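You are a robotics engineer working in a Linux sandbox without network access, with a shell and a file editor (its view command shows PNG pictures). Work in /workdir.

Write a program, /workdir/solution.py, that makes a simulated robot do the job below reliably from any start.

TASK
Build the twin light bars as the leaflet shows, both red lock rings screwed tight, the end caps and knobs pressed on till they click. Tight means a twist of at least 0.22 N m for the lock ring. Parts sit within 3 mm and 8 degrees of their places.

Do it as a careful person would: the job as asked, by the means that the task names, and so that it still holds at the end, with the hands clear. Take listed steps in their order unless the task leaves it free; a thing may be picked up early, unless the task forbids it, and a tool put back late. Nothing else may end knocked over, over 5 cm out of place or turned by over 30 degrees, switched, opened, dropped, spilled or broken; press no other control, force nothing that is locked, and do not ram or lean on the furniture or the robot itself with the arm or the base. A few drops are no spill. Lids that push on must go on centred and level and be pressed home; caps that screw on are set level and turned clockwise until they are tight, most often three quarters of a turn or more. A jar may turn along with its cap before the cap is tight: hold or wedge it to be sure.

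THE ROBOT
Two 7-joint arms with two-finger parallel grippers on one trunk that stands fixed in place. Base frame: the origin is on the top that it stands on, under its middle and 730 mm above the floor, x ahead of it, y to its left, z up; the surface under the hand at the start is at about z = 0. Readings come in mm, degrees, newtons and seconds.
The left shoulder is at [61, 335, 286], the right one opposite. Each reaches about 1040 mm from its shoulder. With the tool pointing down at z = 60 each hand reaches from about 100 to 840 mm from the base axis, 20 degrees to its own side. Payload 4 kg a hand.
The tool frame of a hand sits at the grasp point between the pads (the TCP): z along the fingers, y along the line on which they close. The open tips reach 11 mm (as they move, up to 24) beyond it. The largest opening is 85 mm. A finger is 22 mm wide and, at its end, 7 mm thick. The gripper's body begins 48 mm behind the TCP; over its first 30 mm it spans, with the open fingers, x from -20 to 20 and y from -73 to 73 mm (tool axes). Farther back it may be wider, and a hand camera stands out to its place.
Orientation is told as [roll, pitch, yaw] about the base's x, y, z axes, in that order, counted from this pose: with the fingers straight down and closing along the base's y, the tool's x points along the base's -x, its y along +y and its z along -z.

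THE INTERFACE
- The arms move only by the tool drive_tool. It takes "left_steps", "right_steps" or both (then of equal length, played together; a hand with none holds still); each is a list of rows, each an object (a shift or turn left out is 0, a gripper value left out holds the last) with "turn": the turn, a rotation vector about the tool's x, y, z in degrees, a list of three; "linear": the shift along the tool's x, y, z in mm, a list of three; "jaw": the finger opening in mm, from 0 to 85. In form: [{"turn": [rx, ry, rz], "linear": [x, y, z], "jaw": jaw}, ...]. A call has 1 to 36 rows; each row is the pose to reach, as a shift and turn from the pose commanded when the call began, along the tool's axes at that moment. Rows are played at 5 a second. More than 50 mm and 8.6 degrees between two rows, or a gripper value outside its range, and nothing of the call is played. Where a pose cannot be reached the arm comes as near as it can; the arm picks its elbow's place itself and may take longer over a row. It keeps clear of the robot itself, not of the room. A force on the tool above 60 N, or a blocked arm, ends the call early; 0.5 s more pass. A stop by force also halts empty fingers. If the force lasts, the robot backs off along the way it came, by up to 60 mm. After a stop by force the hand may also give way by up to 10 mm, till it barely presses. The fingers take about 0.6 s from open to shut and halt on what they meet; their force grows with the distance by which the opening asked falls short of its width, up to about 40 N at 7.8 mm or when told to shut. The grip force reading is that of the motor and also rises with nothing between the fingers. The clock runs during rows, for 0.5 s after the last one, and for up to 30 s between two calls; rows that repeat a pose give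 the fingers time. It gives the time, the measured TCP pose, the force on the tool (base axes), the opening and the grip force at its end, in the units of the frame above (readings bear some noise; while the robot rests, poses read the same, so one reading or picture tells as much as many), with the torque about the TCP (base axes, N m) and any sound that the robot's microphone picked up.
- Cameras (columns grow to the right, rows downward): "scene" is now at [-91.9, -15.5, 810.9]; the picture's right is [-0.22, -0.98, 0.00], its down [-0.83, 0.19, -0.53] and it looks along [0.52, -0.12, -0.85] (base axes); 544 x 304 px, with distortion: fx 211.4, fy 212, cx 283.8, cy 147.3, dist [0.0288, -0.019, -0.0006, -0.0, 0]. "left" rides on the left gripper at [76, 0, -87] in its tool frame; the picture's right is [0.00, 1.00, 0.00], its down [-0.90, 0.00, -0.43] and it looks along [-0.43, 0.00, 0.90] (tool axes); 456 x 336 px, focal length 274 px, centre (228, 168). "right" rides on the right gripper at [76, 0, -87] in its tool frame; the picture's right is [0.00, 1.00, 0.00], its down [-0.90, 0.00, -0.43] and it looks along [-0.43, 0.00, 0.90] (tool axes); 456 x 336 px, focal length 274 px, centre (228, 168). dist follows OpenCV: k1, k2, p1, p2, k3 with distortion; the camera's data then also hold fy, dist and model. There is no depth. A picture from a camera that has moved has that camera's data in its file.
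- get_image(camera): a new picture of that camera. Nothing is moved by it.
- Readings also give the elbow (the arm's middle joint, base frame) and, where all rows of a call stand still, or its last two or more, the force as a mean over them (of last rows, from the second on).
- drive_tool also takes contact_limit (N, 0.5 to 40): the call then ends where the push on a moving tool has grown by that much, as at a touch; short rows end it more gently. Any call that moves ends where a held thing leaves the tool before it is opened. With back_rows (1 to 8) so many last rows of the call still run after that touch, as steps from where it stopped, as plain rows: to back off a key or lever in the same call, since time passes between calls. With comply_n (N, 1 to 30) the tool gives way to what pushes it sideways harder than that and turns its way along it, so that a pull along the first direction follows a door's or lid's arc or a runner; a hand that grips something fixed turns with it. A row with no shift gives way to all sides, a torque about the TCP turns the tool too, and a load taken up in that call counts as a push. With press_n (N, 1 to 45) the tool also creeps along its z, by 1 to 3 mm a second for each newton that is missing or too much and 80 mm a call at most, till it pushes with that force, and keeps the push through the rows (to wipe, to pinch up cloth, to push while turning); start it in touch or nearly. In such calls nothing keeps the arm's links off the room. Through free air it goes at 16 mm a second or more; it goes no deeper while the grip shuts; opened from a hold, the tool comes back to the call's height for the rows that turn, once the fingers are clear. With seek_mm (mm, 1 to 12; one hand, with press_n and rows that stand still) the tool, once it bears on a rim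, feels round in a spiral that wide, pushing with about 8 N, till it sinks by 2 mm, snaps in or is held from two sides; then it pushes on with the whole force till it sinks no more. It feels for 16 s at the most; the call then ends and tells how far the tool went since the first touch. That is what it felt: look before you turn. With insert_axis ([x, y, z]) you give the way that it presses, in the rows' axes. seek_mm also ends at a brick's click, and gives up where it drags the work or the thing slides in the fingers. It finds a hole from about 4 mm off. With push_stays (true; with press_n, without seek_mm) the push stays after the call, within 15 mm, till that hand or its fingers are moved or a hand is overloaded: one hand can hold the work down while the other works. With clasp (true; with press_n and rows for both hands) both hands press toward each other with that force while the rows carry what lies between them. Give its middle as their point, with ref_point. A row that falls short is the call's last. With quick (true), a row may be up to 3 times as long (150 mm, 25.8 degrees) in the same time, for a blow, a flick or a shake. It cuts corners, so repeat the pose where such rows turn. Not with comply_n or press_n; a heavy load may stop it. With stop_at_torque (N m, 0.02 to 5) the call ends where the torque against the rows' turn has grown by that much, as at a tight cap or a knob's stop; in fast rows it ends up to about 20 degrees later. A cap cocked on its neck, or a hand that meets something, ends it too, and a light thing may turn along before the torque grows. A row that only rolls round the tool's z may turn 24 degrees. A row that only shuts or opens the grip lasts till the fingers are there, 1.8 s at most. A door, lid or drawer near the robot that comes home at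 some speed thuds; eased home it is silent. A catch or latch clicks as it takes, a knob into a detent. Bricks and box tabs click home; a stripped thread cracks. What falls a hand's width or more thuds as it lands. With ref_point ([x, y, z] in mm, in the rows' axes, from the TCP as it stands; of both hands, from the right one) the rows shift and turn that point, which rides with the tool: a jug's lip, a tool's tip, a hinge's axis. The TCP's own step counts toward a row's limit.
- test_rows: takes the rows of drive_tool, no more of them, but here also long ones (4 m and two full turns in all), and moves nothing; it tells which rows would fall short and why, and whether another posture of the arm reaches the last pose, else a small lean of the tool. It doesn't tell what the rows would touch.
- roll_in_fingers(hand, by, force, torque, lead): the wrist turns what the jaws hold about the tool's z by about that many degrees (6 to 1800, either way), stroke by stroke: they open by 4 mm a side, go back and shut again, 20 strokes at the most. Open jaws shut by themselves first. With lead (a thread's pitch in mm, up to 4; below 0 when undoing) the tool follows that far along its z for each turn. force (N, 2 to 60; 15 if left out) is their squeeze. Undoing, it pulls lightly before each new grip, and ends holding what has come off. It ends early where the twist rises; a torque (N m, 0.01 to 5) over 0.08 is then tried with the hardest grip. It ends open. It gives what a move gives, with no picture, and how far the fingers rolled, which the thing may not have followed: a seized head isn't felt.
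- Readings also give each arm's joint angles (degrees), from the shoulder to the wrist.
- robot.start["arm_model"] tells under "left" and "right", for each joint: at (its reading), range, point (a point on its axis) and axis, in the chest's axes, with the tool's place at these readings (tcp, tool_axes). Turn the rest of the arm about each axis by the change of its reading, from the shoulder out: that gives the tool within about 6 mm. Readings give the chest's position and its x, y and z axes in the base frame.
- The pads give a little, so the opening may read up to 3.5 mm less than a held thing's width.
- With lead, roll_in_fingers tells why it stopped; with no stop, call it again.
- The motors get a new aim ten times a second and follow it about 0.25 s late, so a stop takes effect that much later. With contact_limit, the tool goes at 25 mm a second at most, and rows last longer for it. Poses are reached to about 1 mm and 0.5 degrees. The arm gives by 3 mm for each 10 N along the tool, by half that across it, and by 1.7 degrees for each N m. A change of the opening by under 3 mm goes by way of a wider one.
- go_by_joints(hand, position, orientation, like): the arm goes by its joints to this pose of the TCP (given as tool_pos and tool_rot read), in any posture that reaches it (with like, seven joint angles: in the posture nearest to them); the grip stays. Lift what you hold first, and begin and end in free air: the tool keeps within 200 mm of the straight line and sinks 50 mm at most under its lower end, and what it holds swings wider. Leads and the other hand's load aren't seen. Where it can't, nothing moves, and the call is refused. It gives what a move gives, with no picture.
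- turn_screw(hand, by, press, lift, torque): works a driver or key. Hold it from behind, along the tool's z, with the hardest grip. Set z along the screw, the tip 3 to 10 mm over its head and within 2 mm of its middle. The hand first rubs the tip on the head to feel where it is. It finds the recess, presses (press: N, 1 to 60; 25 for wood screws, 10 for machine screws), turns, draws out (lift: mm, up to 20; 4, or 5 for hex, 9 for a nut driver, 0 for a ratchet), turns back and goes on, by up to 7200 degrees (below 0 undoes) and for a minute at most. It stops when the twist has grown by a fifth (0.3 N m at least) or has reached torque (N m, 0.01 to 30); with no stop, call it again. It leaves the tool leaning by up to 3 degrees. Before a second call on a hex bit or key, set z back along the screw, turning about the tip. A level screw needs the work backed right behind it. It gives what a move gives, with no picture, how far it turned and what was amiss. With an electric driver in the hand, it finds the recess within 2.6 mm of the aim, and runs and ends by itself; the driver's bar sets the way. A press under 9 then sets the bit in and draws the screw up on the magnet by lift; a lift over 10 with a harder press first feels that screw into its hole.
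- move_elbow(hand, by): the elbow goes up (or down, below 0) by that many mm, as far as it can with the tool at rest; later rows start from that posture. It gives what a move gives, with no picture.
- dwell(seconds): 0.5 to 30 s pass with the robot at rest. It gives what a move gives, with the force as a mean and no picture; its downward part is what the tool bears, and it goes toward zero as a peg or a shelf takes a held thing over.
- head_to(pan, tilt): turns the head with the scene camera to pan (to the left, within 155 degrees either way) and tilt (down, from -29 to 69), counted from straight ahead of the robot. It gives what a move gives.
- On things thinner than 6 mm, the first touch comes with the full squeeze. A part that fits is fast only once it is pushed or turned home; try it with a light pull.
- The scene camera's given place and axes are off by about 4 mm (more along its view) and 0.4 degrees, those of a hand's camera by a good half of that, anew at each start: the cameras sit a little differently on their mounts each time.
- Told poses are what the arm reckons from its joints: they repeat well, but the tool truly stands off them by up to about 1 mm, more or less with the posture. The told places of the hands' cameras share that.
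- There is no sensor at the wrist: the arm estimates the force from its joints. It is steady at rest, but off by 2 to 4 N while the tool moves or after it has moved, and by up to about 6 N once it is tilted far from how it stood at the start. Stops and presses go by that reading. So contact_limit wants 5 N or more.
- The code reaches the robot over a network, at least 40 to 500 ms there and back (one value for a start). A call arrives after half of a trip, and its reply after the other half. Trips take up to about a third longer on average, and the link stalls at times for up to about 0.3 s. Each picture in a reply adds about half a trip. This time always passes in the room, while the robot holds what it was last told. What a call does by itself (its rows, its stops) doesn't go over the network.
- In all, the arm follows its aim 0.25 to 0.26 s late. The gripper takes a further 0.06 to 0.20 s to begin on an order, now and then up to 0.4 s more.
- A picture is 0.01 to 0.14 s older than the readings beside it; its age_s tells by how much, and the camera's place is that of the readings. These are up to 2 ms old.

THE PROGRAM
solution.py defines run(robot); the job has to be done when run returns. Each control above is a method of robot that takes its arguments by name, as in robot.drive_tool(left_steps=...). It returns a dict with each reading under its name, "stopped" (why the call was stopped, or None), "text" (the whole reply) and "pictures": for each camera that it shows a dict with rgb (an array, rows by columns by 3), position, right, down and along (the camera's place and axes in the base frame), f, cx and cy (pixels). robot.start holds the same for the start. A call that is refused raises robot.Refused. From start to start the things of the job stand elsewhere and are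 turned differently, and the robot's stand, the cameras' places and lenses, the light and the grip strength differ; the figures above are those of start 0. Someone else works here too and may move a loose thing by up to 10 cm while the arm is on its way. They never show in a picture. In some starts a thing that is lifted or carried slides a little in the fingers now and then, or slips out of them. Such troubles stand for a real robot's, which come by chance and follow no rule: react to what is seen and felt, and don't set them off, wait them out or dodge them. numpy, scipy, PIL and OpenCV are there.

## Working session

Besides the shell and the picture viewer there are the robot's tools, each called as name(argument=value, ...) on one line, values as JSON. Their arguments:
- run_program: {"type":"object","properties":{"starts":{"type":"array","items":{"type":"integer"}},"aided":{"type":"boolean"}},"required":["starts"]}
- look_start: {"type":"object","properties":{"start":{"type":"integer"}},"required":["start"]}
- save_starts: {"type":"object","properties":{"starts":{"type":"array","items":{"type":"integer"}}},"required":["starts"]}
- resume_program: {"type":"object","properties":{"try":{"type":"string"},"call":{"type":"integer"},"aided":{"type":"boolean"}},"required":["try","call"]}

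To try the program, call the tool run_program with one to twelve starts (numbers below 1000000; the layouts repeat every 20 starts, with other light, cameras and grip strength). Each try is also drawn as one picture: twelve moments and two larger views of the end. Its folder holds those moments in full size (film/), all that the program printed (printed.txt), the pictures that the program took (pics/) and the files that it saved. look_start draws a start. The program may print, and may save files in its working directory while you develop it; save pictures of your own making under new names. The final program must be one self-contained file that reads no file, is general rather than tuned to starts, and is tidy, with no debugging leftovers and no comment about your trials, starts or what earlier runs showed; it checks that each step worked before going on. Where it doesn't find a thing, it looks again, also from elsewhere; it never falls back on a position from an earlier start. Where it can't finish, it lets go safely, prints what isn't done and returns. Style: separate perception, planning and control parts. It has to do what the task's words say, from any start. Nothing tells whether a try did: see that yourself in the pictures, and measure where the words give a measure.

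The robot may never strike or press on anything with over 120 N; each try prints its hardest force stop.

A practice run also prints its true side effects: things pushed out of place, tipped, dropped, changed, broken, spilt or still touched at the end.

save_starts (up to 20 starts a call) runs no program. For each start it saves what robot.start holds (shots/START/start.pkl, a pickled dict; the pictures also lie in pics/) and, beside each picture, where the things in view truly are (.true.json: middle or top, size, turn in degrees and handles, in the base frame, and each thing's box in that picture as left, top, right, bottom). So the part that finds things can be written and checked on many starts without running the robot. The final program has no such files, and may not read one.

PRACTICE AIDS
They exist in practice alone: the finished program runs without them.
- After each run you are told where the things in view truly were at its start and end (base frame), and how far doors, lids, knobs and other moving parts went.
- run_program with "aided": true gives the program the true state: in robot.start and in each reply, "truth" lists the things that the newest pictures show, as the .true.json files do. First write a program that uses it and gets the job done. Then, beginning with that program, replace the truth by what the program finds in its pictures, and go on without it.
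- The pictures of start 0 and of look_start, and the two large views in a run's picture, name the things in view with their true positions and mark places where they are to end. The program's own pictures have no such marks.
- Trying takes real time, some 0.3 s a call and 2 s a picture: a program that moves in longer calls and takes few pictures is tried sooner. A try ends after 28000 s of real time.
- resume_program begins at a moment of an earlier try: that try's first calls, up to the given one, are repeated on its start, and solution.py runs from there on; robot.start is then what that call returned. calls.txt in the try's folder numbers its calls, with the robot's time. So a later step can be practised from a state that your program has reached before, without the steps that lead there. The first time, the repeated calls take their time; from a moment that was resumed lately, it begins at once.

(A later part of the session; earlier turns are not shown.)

run_program(starts=[0,1,2,4,6,7,11,12,16,18], aided=true)

```text
start 0: the program ran to its end; ended at 95 s after 51 calls; force stops 0; side effects: none; picture: runs/010_start0/film.png
truly, at the start (base frame, mm): light bar plinth middle [318.0, -47.0, 24.0], turned -90.0 degrees; foot adapter middle [468.0, 33.0, 13.0], turned 54.0 degrees; light stick middle [309.0, 267.0, 54.0], turned 96.0 degrees; diffuser tube middle [380.0, 193.0, 39.0], turned -135.0 degrees; light stick middle [445.0, 261.0, 54.0], turned -17.0 degrees; diffuser tube middle [143.0, 41.0, 39.0], turned -55.0 degrees; foot adapter middle [419.0, -411.0, 13.0], turned 10.0 degrees; light stick middle [318.0, -237.0, 54.0], turned -17.0 degrees; diffuser tube middle [132.0, -229.0, 39.0], turned 47.0 degrees; light stick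 middle [416.0, -77.0, 54.0], turned -79.0 degrees; diffuser tube middle [469.0, -63.0, 39.0], turned 138.0 degrees; battery pack middle [151.0, -155.0, 15.0], turned 136.0 degrees; lock ring middle [75.0, 103.0, 8.0], turned 114.0 degrees; end cap middle [278.0, 169.0, 10.0], turned 156.0 degrees; blue knob middle [194.0, 0.0, 8.0], turned 28.0 degrees; lock ring middle [396.0, -222.0, 8.0], turned -102.0 degrees
truly, at the end (base frame, mm): light bar plinth middle [318.0, -47.0, 24.0], turned -90.0 degrees; foot adapter middle [468.0, 33.0, 13.0], turned 54.0 degrees; light stick middle [309.0, 267.0, 54.0], turned 96.0 degrees; diffuser tube middle [380.0, 193.0, 39.0], turned -135.0 degrees; light stick middle [445.0, 261.0, 54.0], turned -17.0 degrees; diffuser tube middle [143.0, 41.0, 39.0], turned -55.0 degrees; foot adapter middle [419.0, -411.0, 13.0], turned 10.0 degrees; light stick middle [318.0, -237.0, 54.0], turned -17.0 degrees; diffuser tube middle [132.0, -229.0, 39.0], turned 47.0 degrees; light stick middle [416.0, -77.0, 54.0], turned -79.0 degrees; diffuser tube middle [469.0, -63.0, 39.0], turned 138.0 degrees; battery pack middle [151.0, -155.0, 15.0], turned 136.0 degrees; lock ring middle [75.0, 103.0, 8.0], turned 114.0 degrees; end cap middle [278.0, 169.0, 10.0], turned 156.0 degrees; blue knob middle [194.0, 0.0, 8.0], turned 28.0 degrees; lock ring middle [396.0, -222.0, 8.0], turned -102.0 degrees

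start 1: the program ran to its end; ended at 68 s after 38 calls; force stops 0; side effects: none; picture: runs/010_start1/film.png
truly, at the start (base frame, mm): light bar plinth middle [307.0, 20.0, 24.0], turned -90.0 degrees; foot adapter middle [434.0, -96.0, 13.0], turned -97.0 degrees; light stick middle [584.0, 255.0, 54.0], turned 5.0 degrees; diffuser tube middle [204.0, 135.0, 39.0], turned -161.0 degrees; light stick middle [355.0, 198.0, 54.0], turned 141.0 degrees; diffuser tube middle [183.0, 228.0, 39.0], turned -139.0 degrees; foot adapter middle [102.0, -185.0, 13.0], turned 149.0 degrees; light stick middle [431.0, 26.0, 54.0], turned -43.0 degrees; diffuser tube middle [405.0, 134.0, 39.0], turned -26.0 degrees; light stick middle [350.0, -274.0, 54.0], turned 156.0 degrees; diffuser tube middle [159.0, -29.0, 39.0], turned 39.0 degrees; battery pack middle [122.0, 37.0, 15.0], turned 162.0 degrees; lock ring middle [465.0, 211.0, 8.0], turned -29.0 degrees; end cap middle [337.0, 291.0, 10.0], turned 15.0 degrees; blue knob middle [455.0, -34.0, 8.0], turned -70.0 degrees; lock ring middle [414.0, -191.0, 8.0], turned -13.0 degrees
truly, at the end (base frame, mm): light bar plinth middle [307.0, 20.0, 24.0], turned -90.0 degrees; foot adapter middle [434.0, -96.0, 13.0], turned -97.0 degrees; light stick middle [584.0, 255.0, 54.0], turned 5.0 degrees; diffuser tube middle [204.0, 135.0, 39.0], turned -161.0 degrees; light stick middle [355.0, 198.0, 54.0], turned 141.0 degrees; diffuser tube middle [183.0, 228.0, 39.0], turned -139.0 degrees; foot adapter middle [102.0, -185.0, 13.0], turned 149.0 degrees; light stick middle [431.0, 26.0, 54.0], turned -43.0 degrees; diffuser tube middle [405.0, 134.0, 39.0], turned -26.0 degrees; light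 stick middle [350.0, -274.0, 54.0], turned 156.0 degrees; diffuser tube middle [159.0, -29.0, 39.0], turned 39.0 degrees; battery pack middle [122.0, 37.0, 15.0], turned 162.0 degrees; lock ring middle [465.0, 211.0, 8.0], turned -29.0 degrees; end cap middle [337.0, 291.0, 10.0], turned 15.0 degrees; blue knob middle [455.0, -34.0, 8.0], turned -70.0 degrees; lock ring middle [414.0, -191.0, 8.0], turned -13.0 degrees

start 2: the program ran to its end; ended at 65 s after 38 calls; force stops 0; side effects: none; picture: runs/010_start2/film.png
truly, at the start (base frame, mm): light bar plinth middle [327.0, -28.0, 24.0], turned -74.0 degrees; foot adapter middle [186.0, -55.0, 13.0], turned -143.0 degrees; light stick middle [361.0, 243.0, 54.0], turned 73.0 degrees; diffuser tube middle [477.0, 218.0, 39.0], turned -17.0 degrees; light stick middle [353.0, 291.0, 54.0], turned 5.0 degrees; diffuser tube middle [470.0, 69.0, 39.0], turned 149.0 degrees; foot adapter middle [473.0, -133.0, 13.0], turned 159.0 degrees; light stick middle [380.0, -347.0, 54.0], turned -17.0 degrees; diffuser tube middle [173.0, 35.0, 39.0], turned 4.0 degrees; light stick middle [432.0, -218.0, 54.0], turned 92.0 degrees; diffuser tube middle [133.0, -47.0, 39.0], turned 171.0 degrees; battery pack middle [232.0, 154.0, 15.0], turned 171.0 degrees; lock ring middle [396.0, 160.0, 8.0], turned 158.0 degrees; end cap middle [228.0, 291.0, 10.0], turned -87.0 degrees; blue knob middle [229.0, -215.0, 8.0], turned -167.0 degrees; lock ring middle [220.0, -285.0, 8.0], turned 53.0 degrees
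truly, at the end (base frame, mm): light bar plinth middle [327.0, -28.0, 24.0], turned -74.0 degrees; foot adapter middle [186.0, -55.0, 13.0], turned -143.0 degrees; light stick middle [361.0, 243.0, 54.0], turned 73.0 degrees; diffuser tube middle [477.0, 218.0, 39.0], turned -17.0 degrees; light stick middle [353.0, 291.0, 54.0], turned 5.0 degrees; diffuser tube middle [470.0, 69.0, 39.0], turned 149.0 degrees; foot adapter middle [473.0, -133.0, 13.0], turned 159.0 degrees; light stick middle [380.0, -347.0, 54.0], turned -17.0 degrees; diffuser tube middle [173.0, 35.0, 39.0], turned 4.0 degrees; light stick middle [432.0, -218.0, 54.0], turned 92.0 degrees; diffuser tube middle [133.0, -47.0, 39.0], turned 171.0 degrees; battery pack middle [232.0, 154.0, 15.0], turned 171.0 degrees; lock ring middle [396.0, 160.0, 8.0], turned 158.0 degrees; end cap middle [228.0, 291.0, 10.0], turned -87.0 degrees; blue knob middle [229.0, -215.0, 8.0], turned -167.0 degrees; lock ring middle [220.0, -285.0, 8.0], turned 53.0 degrees

start 4: the program ran to its end; ended at 88 s after 39 calls; force stops 0; side effects: none; picture: runs/010_start4/film.png
truly, at the start (base frame, mm): light bar plinth middle [414.0, -41.0, 24.0], turned -91.0 degrees; foot adapter middle [162.0, 65.0, 13.0], turned -178.0 degrees; light stick middle [120.0, 243.0, 54.0], turned 3.0 degrees; diffuser tube middle [248.0, 232.0, 39.0], turned 28.0 degrees; light stick middle [558.0, 256.0, 54.0], turned 115.0 degrees; diffuser tube middle [273.0, 126.0, 39.0], turned -86.0 degrees; foot adapter middle [457.0, -273.0, 13.0], turned 106.0 degrees; light stick middle [163.0, -147.0, 54.0], turned -177.0 degrees; diffuser tube middle [139.0, -219.0, 39.0], turned -139.0 degrees;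 light stick middle [363.0, -266.0, 54.0], turned 161.0 degrees; diffuser tube middle [262.0, -94.0, 39.0], turned 156.0 degrees; battery pack middle [287.0, 27.0, 15.0], turned 0.0 degrees; lock ring middle [345.0, 155.0, 8.0], turned 102.0 degrees; end cap middle [438.0, 146.0, 10.0], turned 102.0 degrees; blue knob middle [408.0, 246.0, 8.0], turned -30.0 degrees; lock ring middle [269.0, -355.0, 8.0], turned 115.0 degrees
truly, at the end (base frame, mm): light bar plinth middle [414.0, -41.0, 24.0], turned -91.0 degrees; foot adapter middle [162.0, 65.0, 13.0], turned -178.0 degrees; light stick middle [120.0, 243.0, 54.0], turned 3.0 degrees; diffuser tube middle [248.0, 232.0, 39.0], turned 28.0 degrees; light stick middle [558.0, 256.0, 54.0], turned 115.0 degrees; diffuser tube middle [273.0, 126.0, 39.0], turned -86.0 degrees; foot adapter middle [457.0, -273.0, 13.0], turned 106.0 degrees; light stick middle [163.0, -147.0, 54.0], turned -177.0 degrees; diffuser tube middle [139.0, -219.0, 39.0], turned -139.0 degrees; light stick middle [363.0, -266.0, 54.0], turned 161.0 degrees; diffuser tube middle [262.0, -94.0, 39.0], turned 156.0 degrees; battery pack middle [287.0, 27.0, 15.0], turned 0.0 degrees; lock ring middle [345.0, 155.0, 8.0], turned 102.0 degrees; end cap middle [438.0, 146.0, 10.0], turned 102.0 degrees; blue knob middle [408.0, 246.0, 8.0], turned -30.0 degrees; lock ring middle [269.0, -355.0, 8.0], turned 115.0 degrees

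start 6: the program ran to its end; ended at 69 s after 39 calls; force stops 0; side effects: none; picture: runs/010_start6/film.png
truly, at the start (base frame, mm): light bar plinth middle [263.0, -36.0, 24.0], turned -79.0 degrees; foot adapter middle [369.0, -72.0, 13.0], turned 27.0 degrees; light stick middle [243.0, 177.0, 54.0], turned -65.0 degrees; diffuser tube middle [435.0, 264.0, 39.0], turned 75.0 degrees; light stick middle [215.0, 278.0, 54.0], turned -143.0 degrees; diffuser tube middle [148.0, 46.0, 39.0], turned 81.0 degrees; foot adapter middle [442.0, -250.0, 13.0], turned 76.0 degrees; light stick middle [391.0, 37.0, 54.0], turned 69.0 degrees; diffuser tube middle [385.0, -166.0, 39.0], turned -25.0 degrees; light stick middle [135.0, -113.0, 54.0], turned 89.0 degrees; diffuser tube middle [252.0, -362.0, 39.0], turned 120.0 degrees; battery pack middle [43.0, -213.0, 15.0], turned 96.0 degrees; lock ring middle [112.0, 192.0, 8.0], turned 161.0 degrees; end cap middle [418.0, 129.0, 10.0], turned 160.0 degrees; blue knob middle [448.0, 24.0, 8.0], turned 89.0 degrees; lock ring middle [154.0, -175.0, 8.0], turned 86.0 degrees
truly, at the end (base frame, mm): light bar plinth middle [263.0, -36.0, 24.0], turned -79.0 degrees; foot adapter middle [369.0, -72.0, 13.0], turned 27.0 degrees; light stick middle [243.0, 177.0, 54.0], turned -65.0 degrees; diffuser tube middle [435.0, 264.0, 39.0], turned 75.0 degrees; light stick middle [215.0, 278.0, 54.0], turned -143.0 degrees; diffuser tube middle [148.0, 46.0, 39.0], turned 81.0 degrees; foot adapter middle [442.0, -250.0, 13.0], turned 76.0 degrees; light stick middle [391.0, 37.0, 54.0], turned 69.0 degrees; diffuser tube middle [385.0, -166.0, 39.0], turned -25.0 degrees; light stick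 middle [135.0, -113.0, 54.0], turned 89.0 degrees; diffuser tube middle [252.0, -362.0, 39.0], turned 120.0 degrees; battery pack middle [43.0, -213.0, 15.0], turned 96.0 degrees; lock ring middle [112.0, 192.0, 8.0], turned 161.0 degrees; end cap middle [418.0, 129.0, 10.0], turned 160.0 degrees; blue knob middle [448.0, 24.0, 8.0], turned 89.0 degrees; lock ring middle [154.0, -175.0, 8.0], turned 86.0 degrees

start 7: the program ran to its end; ended at 66 s after 38 calls; force stops 0; side effects: none; picture: runs/010_start7/film.png
truly, at the start (base frame, mm): light bar plinth middle [345.0, -35.0, 24.0], turned -94.0 degrees; foot adapter middle [232.0, 260.0, 13.0], turned -82.0 degrees; light stick middle [446.0, -45.0, 54.0], turned 147.0 degrees; diffuser tube middle [487.0, 128.0, 39.0], turned 129.0 degrees; light stick middle [486.0, 215.0, 54.0], turned -164.0 degrees; diffuser tube middle [488.0, 26.0, 39.0], turned -126.0 degrees; foot adapter middle [249.0, -346.0, 13.0], turned 138.0 degrees; light stick middle [450.0, -186.0, 54.0], turned 53.0 degrees; diffuser tube middle [481.0, -111.0, 39.0], turned 94.0 degrees; light stick middle [446.0, -251.0, 54.0], turned 153.0 degrees; diffuser tube middle [213.0, -143.0, 39.0], turned -41.0 degrees; battery pack middle [190.0, -66.0, 15.0], turned 53.0 degrees; lock ring middle [157.0, 233.0, 8.0], turned 1.0 degrees; end cap middle [309.0, 232.0, 10.0], turned -142.0 degrees; blue knob middle [395.0, 229.0, 8.0], turned 130.0 degrees; lock ring middle [171.0, -221.0, 8.0], turned 123.0 degrees
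truly, at the end (base frame, mm): light bar plinth middle [345.0, -35.0, 24.0], turned -94.0 degrees; foot adapter middle [232.0, 260.0, 13.0], turned -82.0 degrees; light stick middle [446.0, -45.0, 54.0], turned 147.0 degrees; diffuser tube middle [487.0, 128.0, 39.0], turned 129.0 degrees; light stick middle [486.0, 215.0, 54.0], turned -164.0 degrees; diffuser tube middle [488.0, 26.0, 39.0], turned -126.0 degrees; foot adapter middle [249.0, -346.0, 13.0], turned 138.0 degrees; light stick middle [450.0, -186.0, 54.0], turned 53.0 degrees; diffuser tube middle [481.0, -111.0, 39.0], turned 94.0 degrees; light stick middle [446.0, -251.0, 54.0], turned 153.0 degrees; diffuser tube middle [213.0, -143.0, 39.0], turned -41.0 degrees; battery pack middle [190.0, -66.0, 15.0], turned 53.0 degrees; lock ring middle [157.0, 233.0, 8.0], turned 1.0 degrees; end cap middle [309.0, 232.0, 10.0], turned -142.0 degrees; blue knob middle [395.0, 229.0, 8.0], turned 130.0 degrees; lock ring middle [171.0, -221.0, 8.0], turned 123.0 degrees

start 11: the program ran to its end; ended at 63 s after 37 calls; force stops 0; side effects: none; picture: runs/010_start11/film.png
truly, at the start (base frame, mm): light bar plinth middle [345.0, 60.0, 24.0], turned -90.0 degrees; foot adapter middle [197.0, 102.0, 13.0], turned -71.0 degrees; light stick middle [432.0, 104.0, 54.0], turned 57.0 degrees; diffuser tube middle [210.0, 362.0, 39.0], turned 85.0 degrees; light stick middle [125.0, 191.0, 54.0], turned 107.0 degrees; diffuser tube middle [329.0, 283.0, 39.0], turned -30.0 degrees; foot adapter middle [400.0, -161.0, 13.0], turned 168.0 degrees; light stick middle [265.0, -260.0, 54.0], turned 72.0 degrees; diffuser tube middle [463.0, -121.0, 39.0], turned 111.0 degrees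; light stick middle [386.0, -258.0, 54.0], turned 37.0 degrees; diffuser tube middle [155.0, -174.0, 39.0], turned -94.0 degrees; battery pack middle [441.0, 294.0, 15.0], turned -21.0 degrees; lock ring middle [468.0, 186.0, 8.0], turned 83.0 degrees; end cap middle [466.0, -41.0, 10.0], turned 134.0 degrees; blue knob middle [483.0, 85.0, 8.0], turned -49.0 degrees; lock ring middle [232.0, -94.0, 8.0], turned 75.0 degrees
truly, at the end (base frame, mm): light bar plinth middle [345.0, 60.0, 24.0], turned -90.0 degrees; foot adapter middle [197.0, 102.0, 13.0], turned -71.0 degrees; light stick middle [432.0, 104.0, 54.0], turned 57.0 degrees; diffuser tube middle [210.0, 362.0, 39.0], turned 85.0 degrees; light stick middle [125.0, 191.0, 54.0], turned 107.0 degrees; diffuser tube middle [329.0, 283.0, 39.0], turned -30.0 degrees; foot adapter middle [400.0, -161.0, 13.0], turned 168.0 degrees; light stick middle [265.0, -260.0, 54.0], turned 72.0 degrees; diffuser tube middle [463.0, -121.0, 39.0], turned 111.0 degrees; light stick middle [386.0, -258.0, 54.0], turned 37.0 degrees; diffuser tube middle [155.0, -174.0, 39.0], turned -94.0 degrees; battery pack middle [441.0, 294.0, 15.0], turned -21.0 degrees; lock ring middle [468.0, 186.0, 8.0], turned 83.0 degrees; end cap middle [466.0, -41.0, 10.0], turned 134.0 degrees; blue knob middle [483.0, 85.0, 8.0], turned -49.0 degrees; lock ring middle [232.0, -94.0, 8.0], turned 75.0 degrees

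start 12: the program ran to its end; ended at 71 s after 39 calls; force stops 0; side effects: none; picture: runs/010_start12/film.png
truly, at the start (base frame, mm): light bar plinth middle [342.0, 21.0, 24.0], turned -91.0 degrees; foot adapter middle [148.0, -197.0, 13.0], turned 123.0 degrees; light stick middle [475.0, -24.0, 54.0], turned 33.0 degrees; diffuser tube middle [186.0, 359.0, 39.0], turned -116.0 degrees; light stick middle [251.0, -23.0, 54.0], turned -123.0 degrees; diffuser tube middle [217.0, 76.0, 39.0], turned -72.0 degrees; foot adapter middle [427.0, 101.0, 13.0], turned 80.0 degrees; light stick middle [104.0, -127.0, 54.0], turned 168.0 degrees; diffuser tube middle [168.0, -267.0, 39.0], turned -115.0 degrees; light stick middle [445.0, -88.0, 54.0], turned -131.0 degrees; diffuser tube middle [256.0, -223.0, 39.0], turned -151.0 degrees; battery pack middle [107.0, 152.0, 15.0], turned 76.0 degrees; lock ring middle [458.0, 232.0, 8.0], turned 73.0 degrees; end cap middle [443.0, 46.0, 10.0], turned -131.0 degrees; blue knob middle [184.0, 184.0, 8.0], turned -152.0 degrees; lock ring middle [266.0, -374.0, 8.0], turned 174.0 degrees
truly, at the end (base frame, mm): light bar plinth middle [342.0, 21.0, 24.0], turned -91.0 degrees; foot adapter middle [148.0, -197.0, 13.0], turned 123.0 degrees; light stick middle [475.0, -24.0, 54.0], turned 33.0 degrees; diffuser tube middle [186.0, 359.0, 39.0], turned -116.0 degrees; light stick middle [251.0, -23.0, 54.0], turned -123.0 degrees; diffuser tube middle [217.0, 76.0, 39.0], turned -72.0 degrees; foot adapter middle [427.0, 101.0, 13.0], turned 80.0 degrees; light stick middle [104.0, -127.0, 54.0], turned 168.0 degrees; diffuser tube middle [168.0, -267.0, 39.0], turned -115.0 degrees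; light stick middle [445.0, -88.0, 54.0], turned -131.0 degrees; diffuser tube middle [256.0, -223.0, 39.0], turned -151.0 degrees; battery pack middle [107.0, 152.0, 15.0], turned 76.0 degrees; lock ring middle [458.0, 232.0, 8.0], turned 73.0 degrees; end cap middle [443.0, 46.0, 10.0], turned -131.0 degrees; blue knob middle [184.0, 184.0, 8.0], turned -152.0 degrees; lock ring middle [266.0, -374.0, 8.0], turned 174.0 degrees

start 16: the program ran to its end; ended at 66 s after 38 calls; force stops 0; side effects: none; picture: runs/010_start16/film.png
truly, at the start (base frame, mm): light bar plinth middle [345.0, -110.0, 24.0], turned -90.0 degrees; foot adapter middle [253.0, -16.0, 13.0], turned -114.0 degrees; light stick middle [228.0, -228.0, 54.0], turned 69.0 degrees; diffuser tube middle [147.0, 68.0, 39.0], turned 168.0 degrees; light stick middle [391.0, 87.0, 54.0], turned -164.0 degrees; diffuser tube middle [234.0, 99.0, 39.0], turned 167.0 degrees; diffuser tube middle [301.0, -329.0, 39.0], turned -69.0 degrees; light stick middle [443.0, -267.0, 54.0], turned -125.0 degrees; diffuser tube middle [358.0, -410.0, 39.0], turned 166.0 degrees; battery pack middle [434.0, -114.0, 15.0], turned 106.0 degrees; lock ring middle [151.0, 186.0, 8.0], turned -50.0 degrees; end cap middle [308.0, 66.0, 10.0], turned -99.0 degrees; blue knob middle [183.0, -215.0, 8.0], turned -96.0 degrees; lock ring middle [451.0, -383.0, 8.0], turned -29.0 degrees; end cap middle [537.0, -332.0, 10.0], turned 40.0 degrees; white knob middle [243.0, -115.0, 8.0], turned 22.0 degrees
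truly, at the end (base frame, mm): light bar plinth middle [345.0, -110.0, 24.0], turned -90.0 degrees; foot adapter middle [253.0, -16.0, 13.0], turned -114.0 degrees; light stick middle [228.0, -228.0, 54.0], turned 69.0 degrees; diffuser tube middle [147.0, 68.0, 39.0], turned 168.0 degrees; light stick middle [391.0, 87.0, 54.0], turned -164.0 degrees; diffuser tube middle [234.0, 99.0, 39.0], turned 167.0 degrees; light stick middle [179.0, -411.0, 54.0], turned -76.0 degrees; diffuser tube middle [301.0, -329.0, 39.0], turned -69.0 degrees; light stick middle [443.0, -267.0, 54.0], turned -125.0 degrees; diffuser tube middle [358.0, -410.0, 39.0], turned 166.0 degrees; battery pack middle [434.0, -114.0, 15.0], turned 106.0 degrees; lock ring middle [151.0, 186.0, 8.0], turned -50.0 degrees; end cap middle [308.0, 66.0, 10.0], turned -99.0 degrees; blue knob middle [183.0, -215.0, 8.0], turned -96.0 degrees; lock ring middle [451.0, -383.0, 8.0], turned -29.0 degrees; end cap middle [537.0, -332.0, 10.0], turned 40.0 degrees

start 18: the program ran to its end; ended at 82 s after 38 calls; force stops 0; side effects: none; picture: runs/010_start18/film.png
truly, at the start (base frame, mm): light bar plinth middle [295.0, -10.0, 24.0], turned -90.0 degrees; foot adapter middle [203.0, -57.0, 13.0], turned 174.0 degrees; light stick middle [97.0, 110.0, 54.0], turned -16.0 degrees; diffuser tube middle [318.0, 203.0, 39.0], turned 80.0 degrees; light stick middle [390.0, 231.0, 54.0], turned -10.0 degrees; diffuser tube middle [469.0, 203.0, 39.0], turned -180.0 degrees; foot adapter middle [400.0, -194.0, 13.0], turned -36.0 degrees; light stick middle [383.0, -88.0, 54.0], turned -113.0 degrees; diffuser tube middle [153.0, -144.0, 39.0], turned 48.0 degrees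; light stick middle [200.0, 35.0, 54.0], turned 96.0 degrees; diffuser tube middle [108.0, 27.0, 39.0], turned 11.0 degrees; battery pack middle [70.0, -71.0, 15.0], turned 95.0 degrees; lock ring middle [153.0, 183.0, 8.0], turned -69.0 degrees; end cap middle [25.0, 145.0, 10.0], turned -89.0 degrees; blue knob middle [221.0, 155.0, 8.0], turned 67.0 degrees; lock ring middle [349.0, -268.0, 8.0], turned 180.0 degrees
truly, at the end (base frame, mm): light bar plinth middle [295.0, -10.0, 24.0], turned -90.0 degrees; foot adapter middle [203.0, -57.0, 13.0], turned 174.0 degrees; light stick middle [97.0, 110.0, 54.0], turned -16.0 degrees; diffuser tube middle [318.0, 203.0, 39.0], turned 80.0 degrees; light stick middle [390.0, 231.0, 54.0], turned -10.0 degrees; diffuser tube middle [469.0, 203.0, 39.0], turned -180.0 degrees; foot adapter middle [400.0, -194.0, 13.0], turned -36.0 degrees; light stick middle [383.0, -88.0, 54.0], turned -113.0 degrees; diffuser tube middle [153.0, -144.0, 39.0], turned 48.0 degrees; light stick middle [200.0, 35.0, 54.0], turned 96.0 degrees; diffuser tube middle [108.0, 27.0, 39.0], turned 11.0 degrees; battery pack middle [70.0, -71.0, 15.0], turned 95.0 degrees; lock ring middle [153.0, 183.0, 8.0], turned -69.0 degrees; end cap middle [25.0, 145.0, 10.0], turned -89.0 degrees; blue knob middle [221.0, 155.0, 8.0], turned 67.0 degrees; lock ring middle [349.0, -268.0, 8.0], turned 180.0 degrees
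```

```bash
cd /workdir; ls; ls dev dev/src runs
```

```text
dev
pics
runs
shots
solution.py
start0
dev:
crop.py
kit0.py
lib0.py
mech.py
mont.py
show.py
src
surv.py
t1.py
t2.py
t3.py
t4.py
tools.py

dev/src:
a_head.py
b_kit.py
c_fit.py
f_reach.py
h_arm.py
z_dev.py

runs:
002_start1
003_start8
004_start8
005_start8
006_start8
007_start8
008_start8
009_start14
010_start0
010_start1
010_start11
010_start12
010_start16
010_start18
010_start2
010_start4
010_start6
010_start7
```

```bash
cd /workdir/dev; cat src/a_head.py src/b_kit.py src/c_fit.py
```

```text
"""Builds the twin light bars: finds the kit, then fits its parts in the leaflet's order.

The file has four parts: the shapes of the kit and the hand, perception, planning
and control. Lengths are in mm, angles in degrees, and poses are 4x4 matrices.
"""
from dataclasses import dataclass, field
from itertools import product

import cv2
import numpy as np
from scipy import ndimage
from scipy.spatial.transform import Rotation

# =============================================================================
# Shapes
# =============================================================================


def pose_of(position=(0, 0, 0), turn=(0, 0, 0)):
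    """The pose at a position, turned by a rotation vector."""
    pose = np.eye(4)
    pose[:3, :3] = cv2.Rodrigues(np.radians(np.asarray(turn, float)))[0]
    pose[:3, 3] = position
    return pose


def upright(x=0.0, y=0.0, z=0.0, yaw=0.0):
    return pose_of((x, y, z), (0, 0, yaw))


def shifted(pose, shift):
    return pose_of(shift) @ pose


def raised(pose, height):
    return shifted(pose, (0, 0, height))


def inverse(pose):
    return np.linalg.inv(pose)


def carry(pose, points):
    return np.asarray(points, float) @ pose[:3, :3].T + pose[:3, 3]


def turn_of(pose):
    return Rotation.from_matrix(pose[:3, :3]).as_rotvec(degrees=True)


def yaw_of(pose):
    return np.degrees(np.arctan2(pose[1, 0], pose[0, 0]))


def lean_of(pose):
    """The angle between a pose's z axis and the vertical."""
    return np.degrees(np.arccos(np.clip(pose[2, 2], -1, 1)))


def wrapped(angle, period=360.0):
    return (angle + period / 2) % period - period / 2


def length(vectors):
    return np.linalg.norm(vectors, axis=-1)


def apart(a, b):
    """The level distance between two poses."""
    return length(a[:2, 3] - b[:2, 3])


def circle(radius, z, at=(0, 0)):
    count = 36 if radius > 5 else 12
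    angles = np.arange(count) * 2 * np.pi / count
    radius = radius / np.sqrt(np.cos(np.pi / count))
    return np.c_[at[0] + radius * np.cos(angles), at[1] + radius * np.sin(angles), np.full(count, z)]


def rectangle(size_x, size_y, z, at=(0, 0)):
    corners = np.array([[1, -1], [1, 1], [-1, 1], [-1, -1]]) * [size_x / 2, size_y / 2]
    return np.c_[corners + at, np.full(4, z)]


def square(size, z, at=(0, 0)):
    return rectangle(size, size, z, at)


class Solid:
    """A convex body, lofted through level outlines from the lowest to the highest."""

    def __init__(self, colour, *outlines):
        self.colour = colour
        self.outlines = np.array(outlines, float)
        self.corners = self.outlines.reshape(-1, 3)
        lower, upper = self.outlines[:-1], self.outlines[1:]
        sides = np.cross(np.roll(lower, -1, axis=1) - lower, upper - lower)
        self.sides = sides / length(sides)[..., None]
        self.normals = np.vstack([self.sides.reshape(-1, 3), [[0, 0, -1], [0, 0, 1]]])
        anchors = np.vstack([lower.reshape(-1, 3), lower[0, :1], upper[-1, :1]])
        self.offsets = (self.normals * anchors).sum(1)

    def edges(self):
        """Yields each edge's two ends and the normals of the two faces that meet there."""
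        count = self.outlines.shape[1]
        flat = np.tile([0.0, 0, 1], (1, count, 1))
        faces = np.concatenate([-flat, self.sides, flat])
        for level, i in product(range(len(self.outlines)), range(count)):
            ring = self.outlines[level]
            yield ring[i], ring[(i + 1) % count], faces[level, i], faces[level + 1, i]
            if level:
                yield self.outlines[level - 1, i], ring[i], faces[level, i - 1], faces[level, i]

    def hides(self, points, eye):
        """Which of the points this body hides from the eye."""
        outside = points @ self.normals.T - self.offsets + 0.1
        rate = (eye - points) @ self.normals.T
        crossing = -outside / np.where(np.abs(rate) < 1e-9, 1e-9, rate)
        enter = np.where(rate < 0, crossing, 0).max(1)
        leave = np.where(rate >= 0, crossing, 1).min(1)
        return enter < leave


class Shape:
    """Solids and level marks, with points sampled along all their edges."""

    def __init__(self, solids, marks=()):
        self.solids, self.marks = list(solids), list(marks)
        self.corners = np.vstack([solid.corners for solid in self.solids])
        edges = [edge for solid in self.solids for edge in solid.edges()]
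        edges += [(a, b, (0, 0, 1), (0, 0, 0)) for mark in self.marks for a, b in zip(mark, np.roll(mark, -1, 0))]
        samples = []
        for start, end, face_a, face_b in edges:
            size = length(end - start)
            count = 1 if size < 3.2 else int(min(size, 2.2 * np.sqrt(size)))
            for share in (np.arange(count) + 0.8) / (count + 0.6):
                samples.append((start + share * (end - start), (end - start) / size, face_a, face_b))
        self.points, self.tangents, self.face_a, self.face_b = np.array(samples).transpose(1, 0, 2)
        self.sharp = (self.face_a * self.face_b).sum(1) < 0.3

    def visible_edges(self, eye):
        """The points and directions of the outline and the creases that the eye sees."""
        sight = eye - self.points
        front_a, front_b = (self.face_a * sight).sum(1) > 0, (self.face_b * sight).sum(1) > 0
        index = np.flatnonzero((front_a != front_b) | (front_a & self.sharp))
        for solid in self.solids:
            index = index[~solid.hides(self.points[index], eye)]
        return self.points[index], self.tangents[index]

    def placed(self, pose):
        solids = [Solid(solid.colour, *carry(pose, solid.outlines)) for solid in self.solids]
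        return Shape(solids, [carry(pose, mark) for mark in self.marks])

    def __add__(self, other):
        return Shape(self.solids + other.solids, self.marks + other.marks)


def turned_body(colour, *profile, at=(0, 0)):
    return Solid(colour, *(circle(radius, z, at) for radius, z in profile))


def square_body(colour, *profile, at=(0, 0)):
    return Solid(colour, *(square(size, z, at) for size, z in profile))


DOWN = np.diag([-1.0, 1, -1, 1])
CAMERA_MOUNT = pose_of((75.7, 0, -86.7), (0, -25.49, 0)) @ upright(yaw=90)


def tip_reach(opening):
    """How far the fingertips stand beyond the TCP at this opening."""
    return np.interp(opening, (0, 20, 40, 60, 75, 85), (24.2, 23.8, 22.2, 18.8, 14.8, 11))


def finger_hulls(opening):
    """The corners, in the tool's frame, of the pads and of the links behind them."""
    inner, tip = opening / 2, tip_reach(opening)
    pad = list(product((-11, 11), (inner, inner + 8), (tip - 38, tip)))
    back = [(x, inner + y, tip - z) for x in (-14, 14) for y, z in ((7, 12), (13, 18), (26, 50), (3, 50))]
    link = [(x, y, z) for x in (-20, 20) for y, z in ((inner + 6, tip - 40), (inner + 24, tip - 38), (76, -58), (12, -84))]
    return np.array([np.multiply(hull, (1, side, 1)) for hull in (pad, back, link) for side in (1, -1)])

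# =============================================================================
# Perception
# =============================================================================


def sample(image, pixels):
    """Bilinear values of an image at an array of (column, row) places."""
    grid = pixels.reshape(len(pixels), -1, 2).astype(np.float32)
    values = cv2.remap(image, grid, None, cv2.INTER_LINEAR, borderMode=cv2.BORDER_CONSTANT)
    return values.reshape(pixels.shape[:-1] + image.shape[2:])


class View:
    """A hand camera's picture, with the poses of the camera and the tool."""

    def __init__(self, picture, mount, opening):
        self.rgb = np.asarray(picture["rgb"], np.float32)
        self.focal = picture["f"]
        self.centre = np.array([picture["cx"], picture["cy"]]) - 0.5
        told = np.eye(4)
        told[:3] = np.transpose([picture[key] for key in ("right", "down", "along", "position")])
        self.tool = told @ inverse(CAMERA_MOUNT)
        self.pose = self.tool @ mount
        self.clear = np.zeros(self.rgb.shape[:2], np.float32)
        self.clear[3:-3, 3:-3] = 1
        self.cover(carry(self.tool, finger_hulls(opening)))
        tone = cv2.GaussianBlur((self.rgb / np.percentile(self.rgb, 70)) ** 0.7, (0, 0), 0.7)
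        grey = tone.mean(2, keepdims=True)
        tone = grey + 2 * (tone - grey)
        self.slopes = [cv2.Scharr(tone, -1, dx, 1 - dx) / 32 for dx in (1, 0)]

    def pixels(self, in_camera):
        return self.centre + self.focal * in_camera[..., :2] / np.maximum(in_camera[..., 2:], 5)

    def project(self, points):
        return self.pixels(carry(inverse(self.pose), points))

    def on_level(self, pixels, z):
        """Where the rays through these pixels meet the level z."""
        flat = (np.asarray(pixels, float) - self.centre) / self.focal
        rays = flat @ self.pose[:3, :2].T + self.pose[:3, 2]
        return self.pose[:3, 3] + rays * (z - self.pose[2, 3]) / np.minimum(rays[..., 2:], -1e-3)

    def silhouette(self, hulls, margin=0):
        mask = np.zeros(self.rgb.shape[:2], np.uint8)
        for corners in hulls:
            outline = cv2.convexHull(np.round(self.project(corners) * 8).astype(np.int32))
            cv2.fillConvexPoly(mask, outline, 1, shift=3)
        return cv2.dilate(mask, np.ones((2 * margin + 1,) * 2, np.uint8)) > 0

    def cover(self, hulls, margin=2):
        """Leaves out of all later fits what these bodies hide."""
        self.clear[self.silhouette(hulls, margin)] = 0

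    def contrast(self, pixels, normals):
        """How fast the colour changes along the normals."""
        change = sum(sample(slope, pixels) * normals[..., i, None] for i, slope in enumerate(self.slopes))
        return length(change)

    def outline(self, shape, in_camera):
        """A shape's visible edge points, with their pixels and their normals in the picture."""
        points, tangents = shape.visible_edges(inverse(in_camera)[:3, 3])
        pixels = self.pixels(carry(in_camera, points))
        along = self.pixels(carry(in_camera, points + 0.1 * tangents)) - pixels
        return points, pixels, along[:, ::-1] * [1, -1] / (length(along)[:, None] + 1e-9)

    def match(self, shape, in_camera, reach):
        """Pairs a shape's edge points with the picture's edges within so many pixels."""
        points, pixels, normals = self.outline(shape, in_camera)
        shown = sample(self.clear, pixels) > 0.99
        steps = np.arange(-reach - 0.5, reach + 0.6, 0.5)
        profile = self.contrast(pixels[:, None] + steps[:, None] * normals[:, None], normals[:, None])
        profile = ndimage.gaussian_filter1d(profile, 0.8, axis=1, mode="nearest")
        before, middle, after = profile[:, :-2], profile[:, 1:-1], profile[:, 2:]
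        peaks = middle * ((middle >= before) & (middle > after))
        appeal = np.sqrt(peaks) * np.exp(-0.5 * (steps[1:-1] / reach) ** 2)
        best = np.arange(len(points)), appeal.argmax(1)
        bend = np.maximum(2 * middle[best] - before[best] - after[best], 1e-6)
        offsets = steps[1:-1][best[1]] + 0.25 * np.clip((after[best] - before[best]) / bend, -1, 1)
        weights = np.clip((peaks[best] - FAINT_EDGE) / (PLAIN_EDGE - FAINT_EDGE), 0, 1)
        return points[shown], (pixels + offsets[:, None] * normals)[shown], normals[shown], weights[shown]


FAINT_EDGE, PLAIN_EDGE = 0.02, 0.12


def fit_edges(views, shape, in_camera, spread, reaches=(4, 3, 2, 2, 1.5, 1.5)):
    """Finds the values for which in_camera(values, view) lays a shape on the pictures' edges.

    The values start at zero and are expected within their spread. Gives them with
    the share of the shape's edges that the pictures bear out.
    """
    spread = np.asarray(spread, float)
    values, support = np.zeros(len(spread)), 0.0
    for reach in reaches:
        pairs = [view.match(shape, in_camera(values, view), reach) for view in views]
        strength = np.concatenate([pair[3] for pair in pairs])
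        if len(strength) < 12:
            return values, 0.0

        def misses(trial):
            return np.concatenate([((view.pixels(carry(in_camera(trial, view), points)) - found) * normals).sum(1)
                                   for view, (points, found, normals, _) in zip(views, pairs)])

        miss = misses(values)
        slope = np.transpose([(misses(values + step) - miss) / 0.01 for step in 0.01 * np.eye(len(values))])
        for _ in range(4):
            weight = strength / (1 + (miss / (0.35 * reach)) ** 2)
            stiffness = slope.T * weight @ slope + np.diag(spread ** -2)
            step = -np.linalg.solve(stiffness, slope.T * weight @ miss + values / spread ** 2)
            values, miss = values + step, miss + slope @ step
        support = np.mean(np.sqrt(strength) * np.exp(-0.5 * (miss / 0.7) ** 2))
    return values, support


def fit_pose(views, shape, pose, spread, **options):
    """Refines a pose along those of its own six axes that have a spread."""
    spread = np.asarray(spread, float)
    axes = np.eye(6)[spread > 0]

    def moved(values):
        change = values @ axes
        return pose @ pose_of(change[:3], change[3:])

    values, support = fit_edges(views, shape, lambda values, view: inverse(view.pose) @ moved(values),
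                                spread[spread > 0], **options)
    return moved(values), support
```

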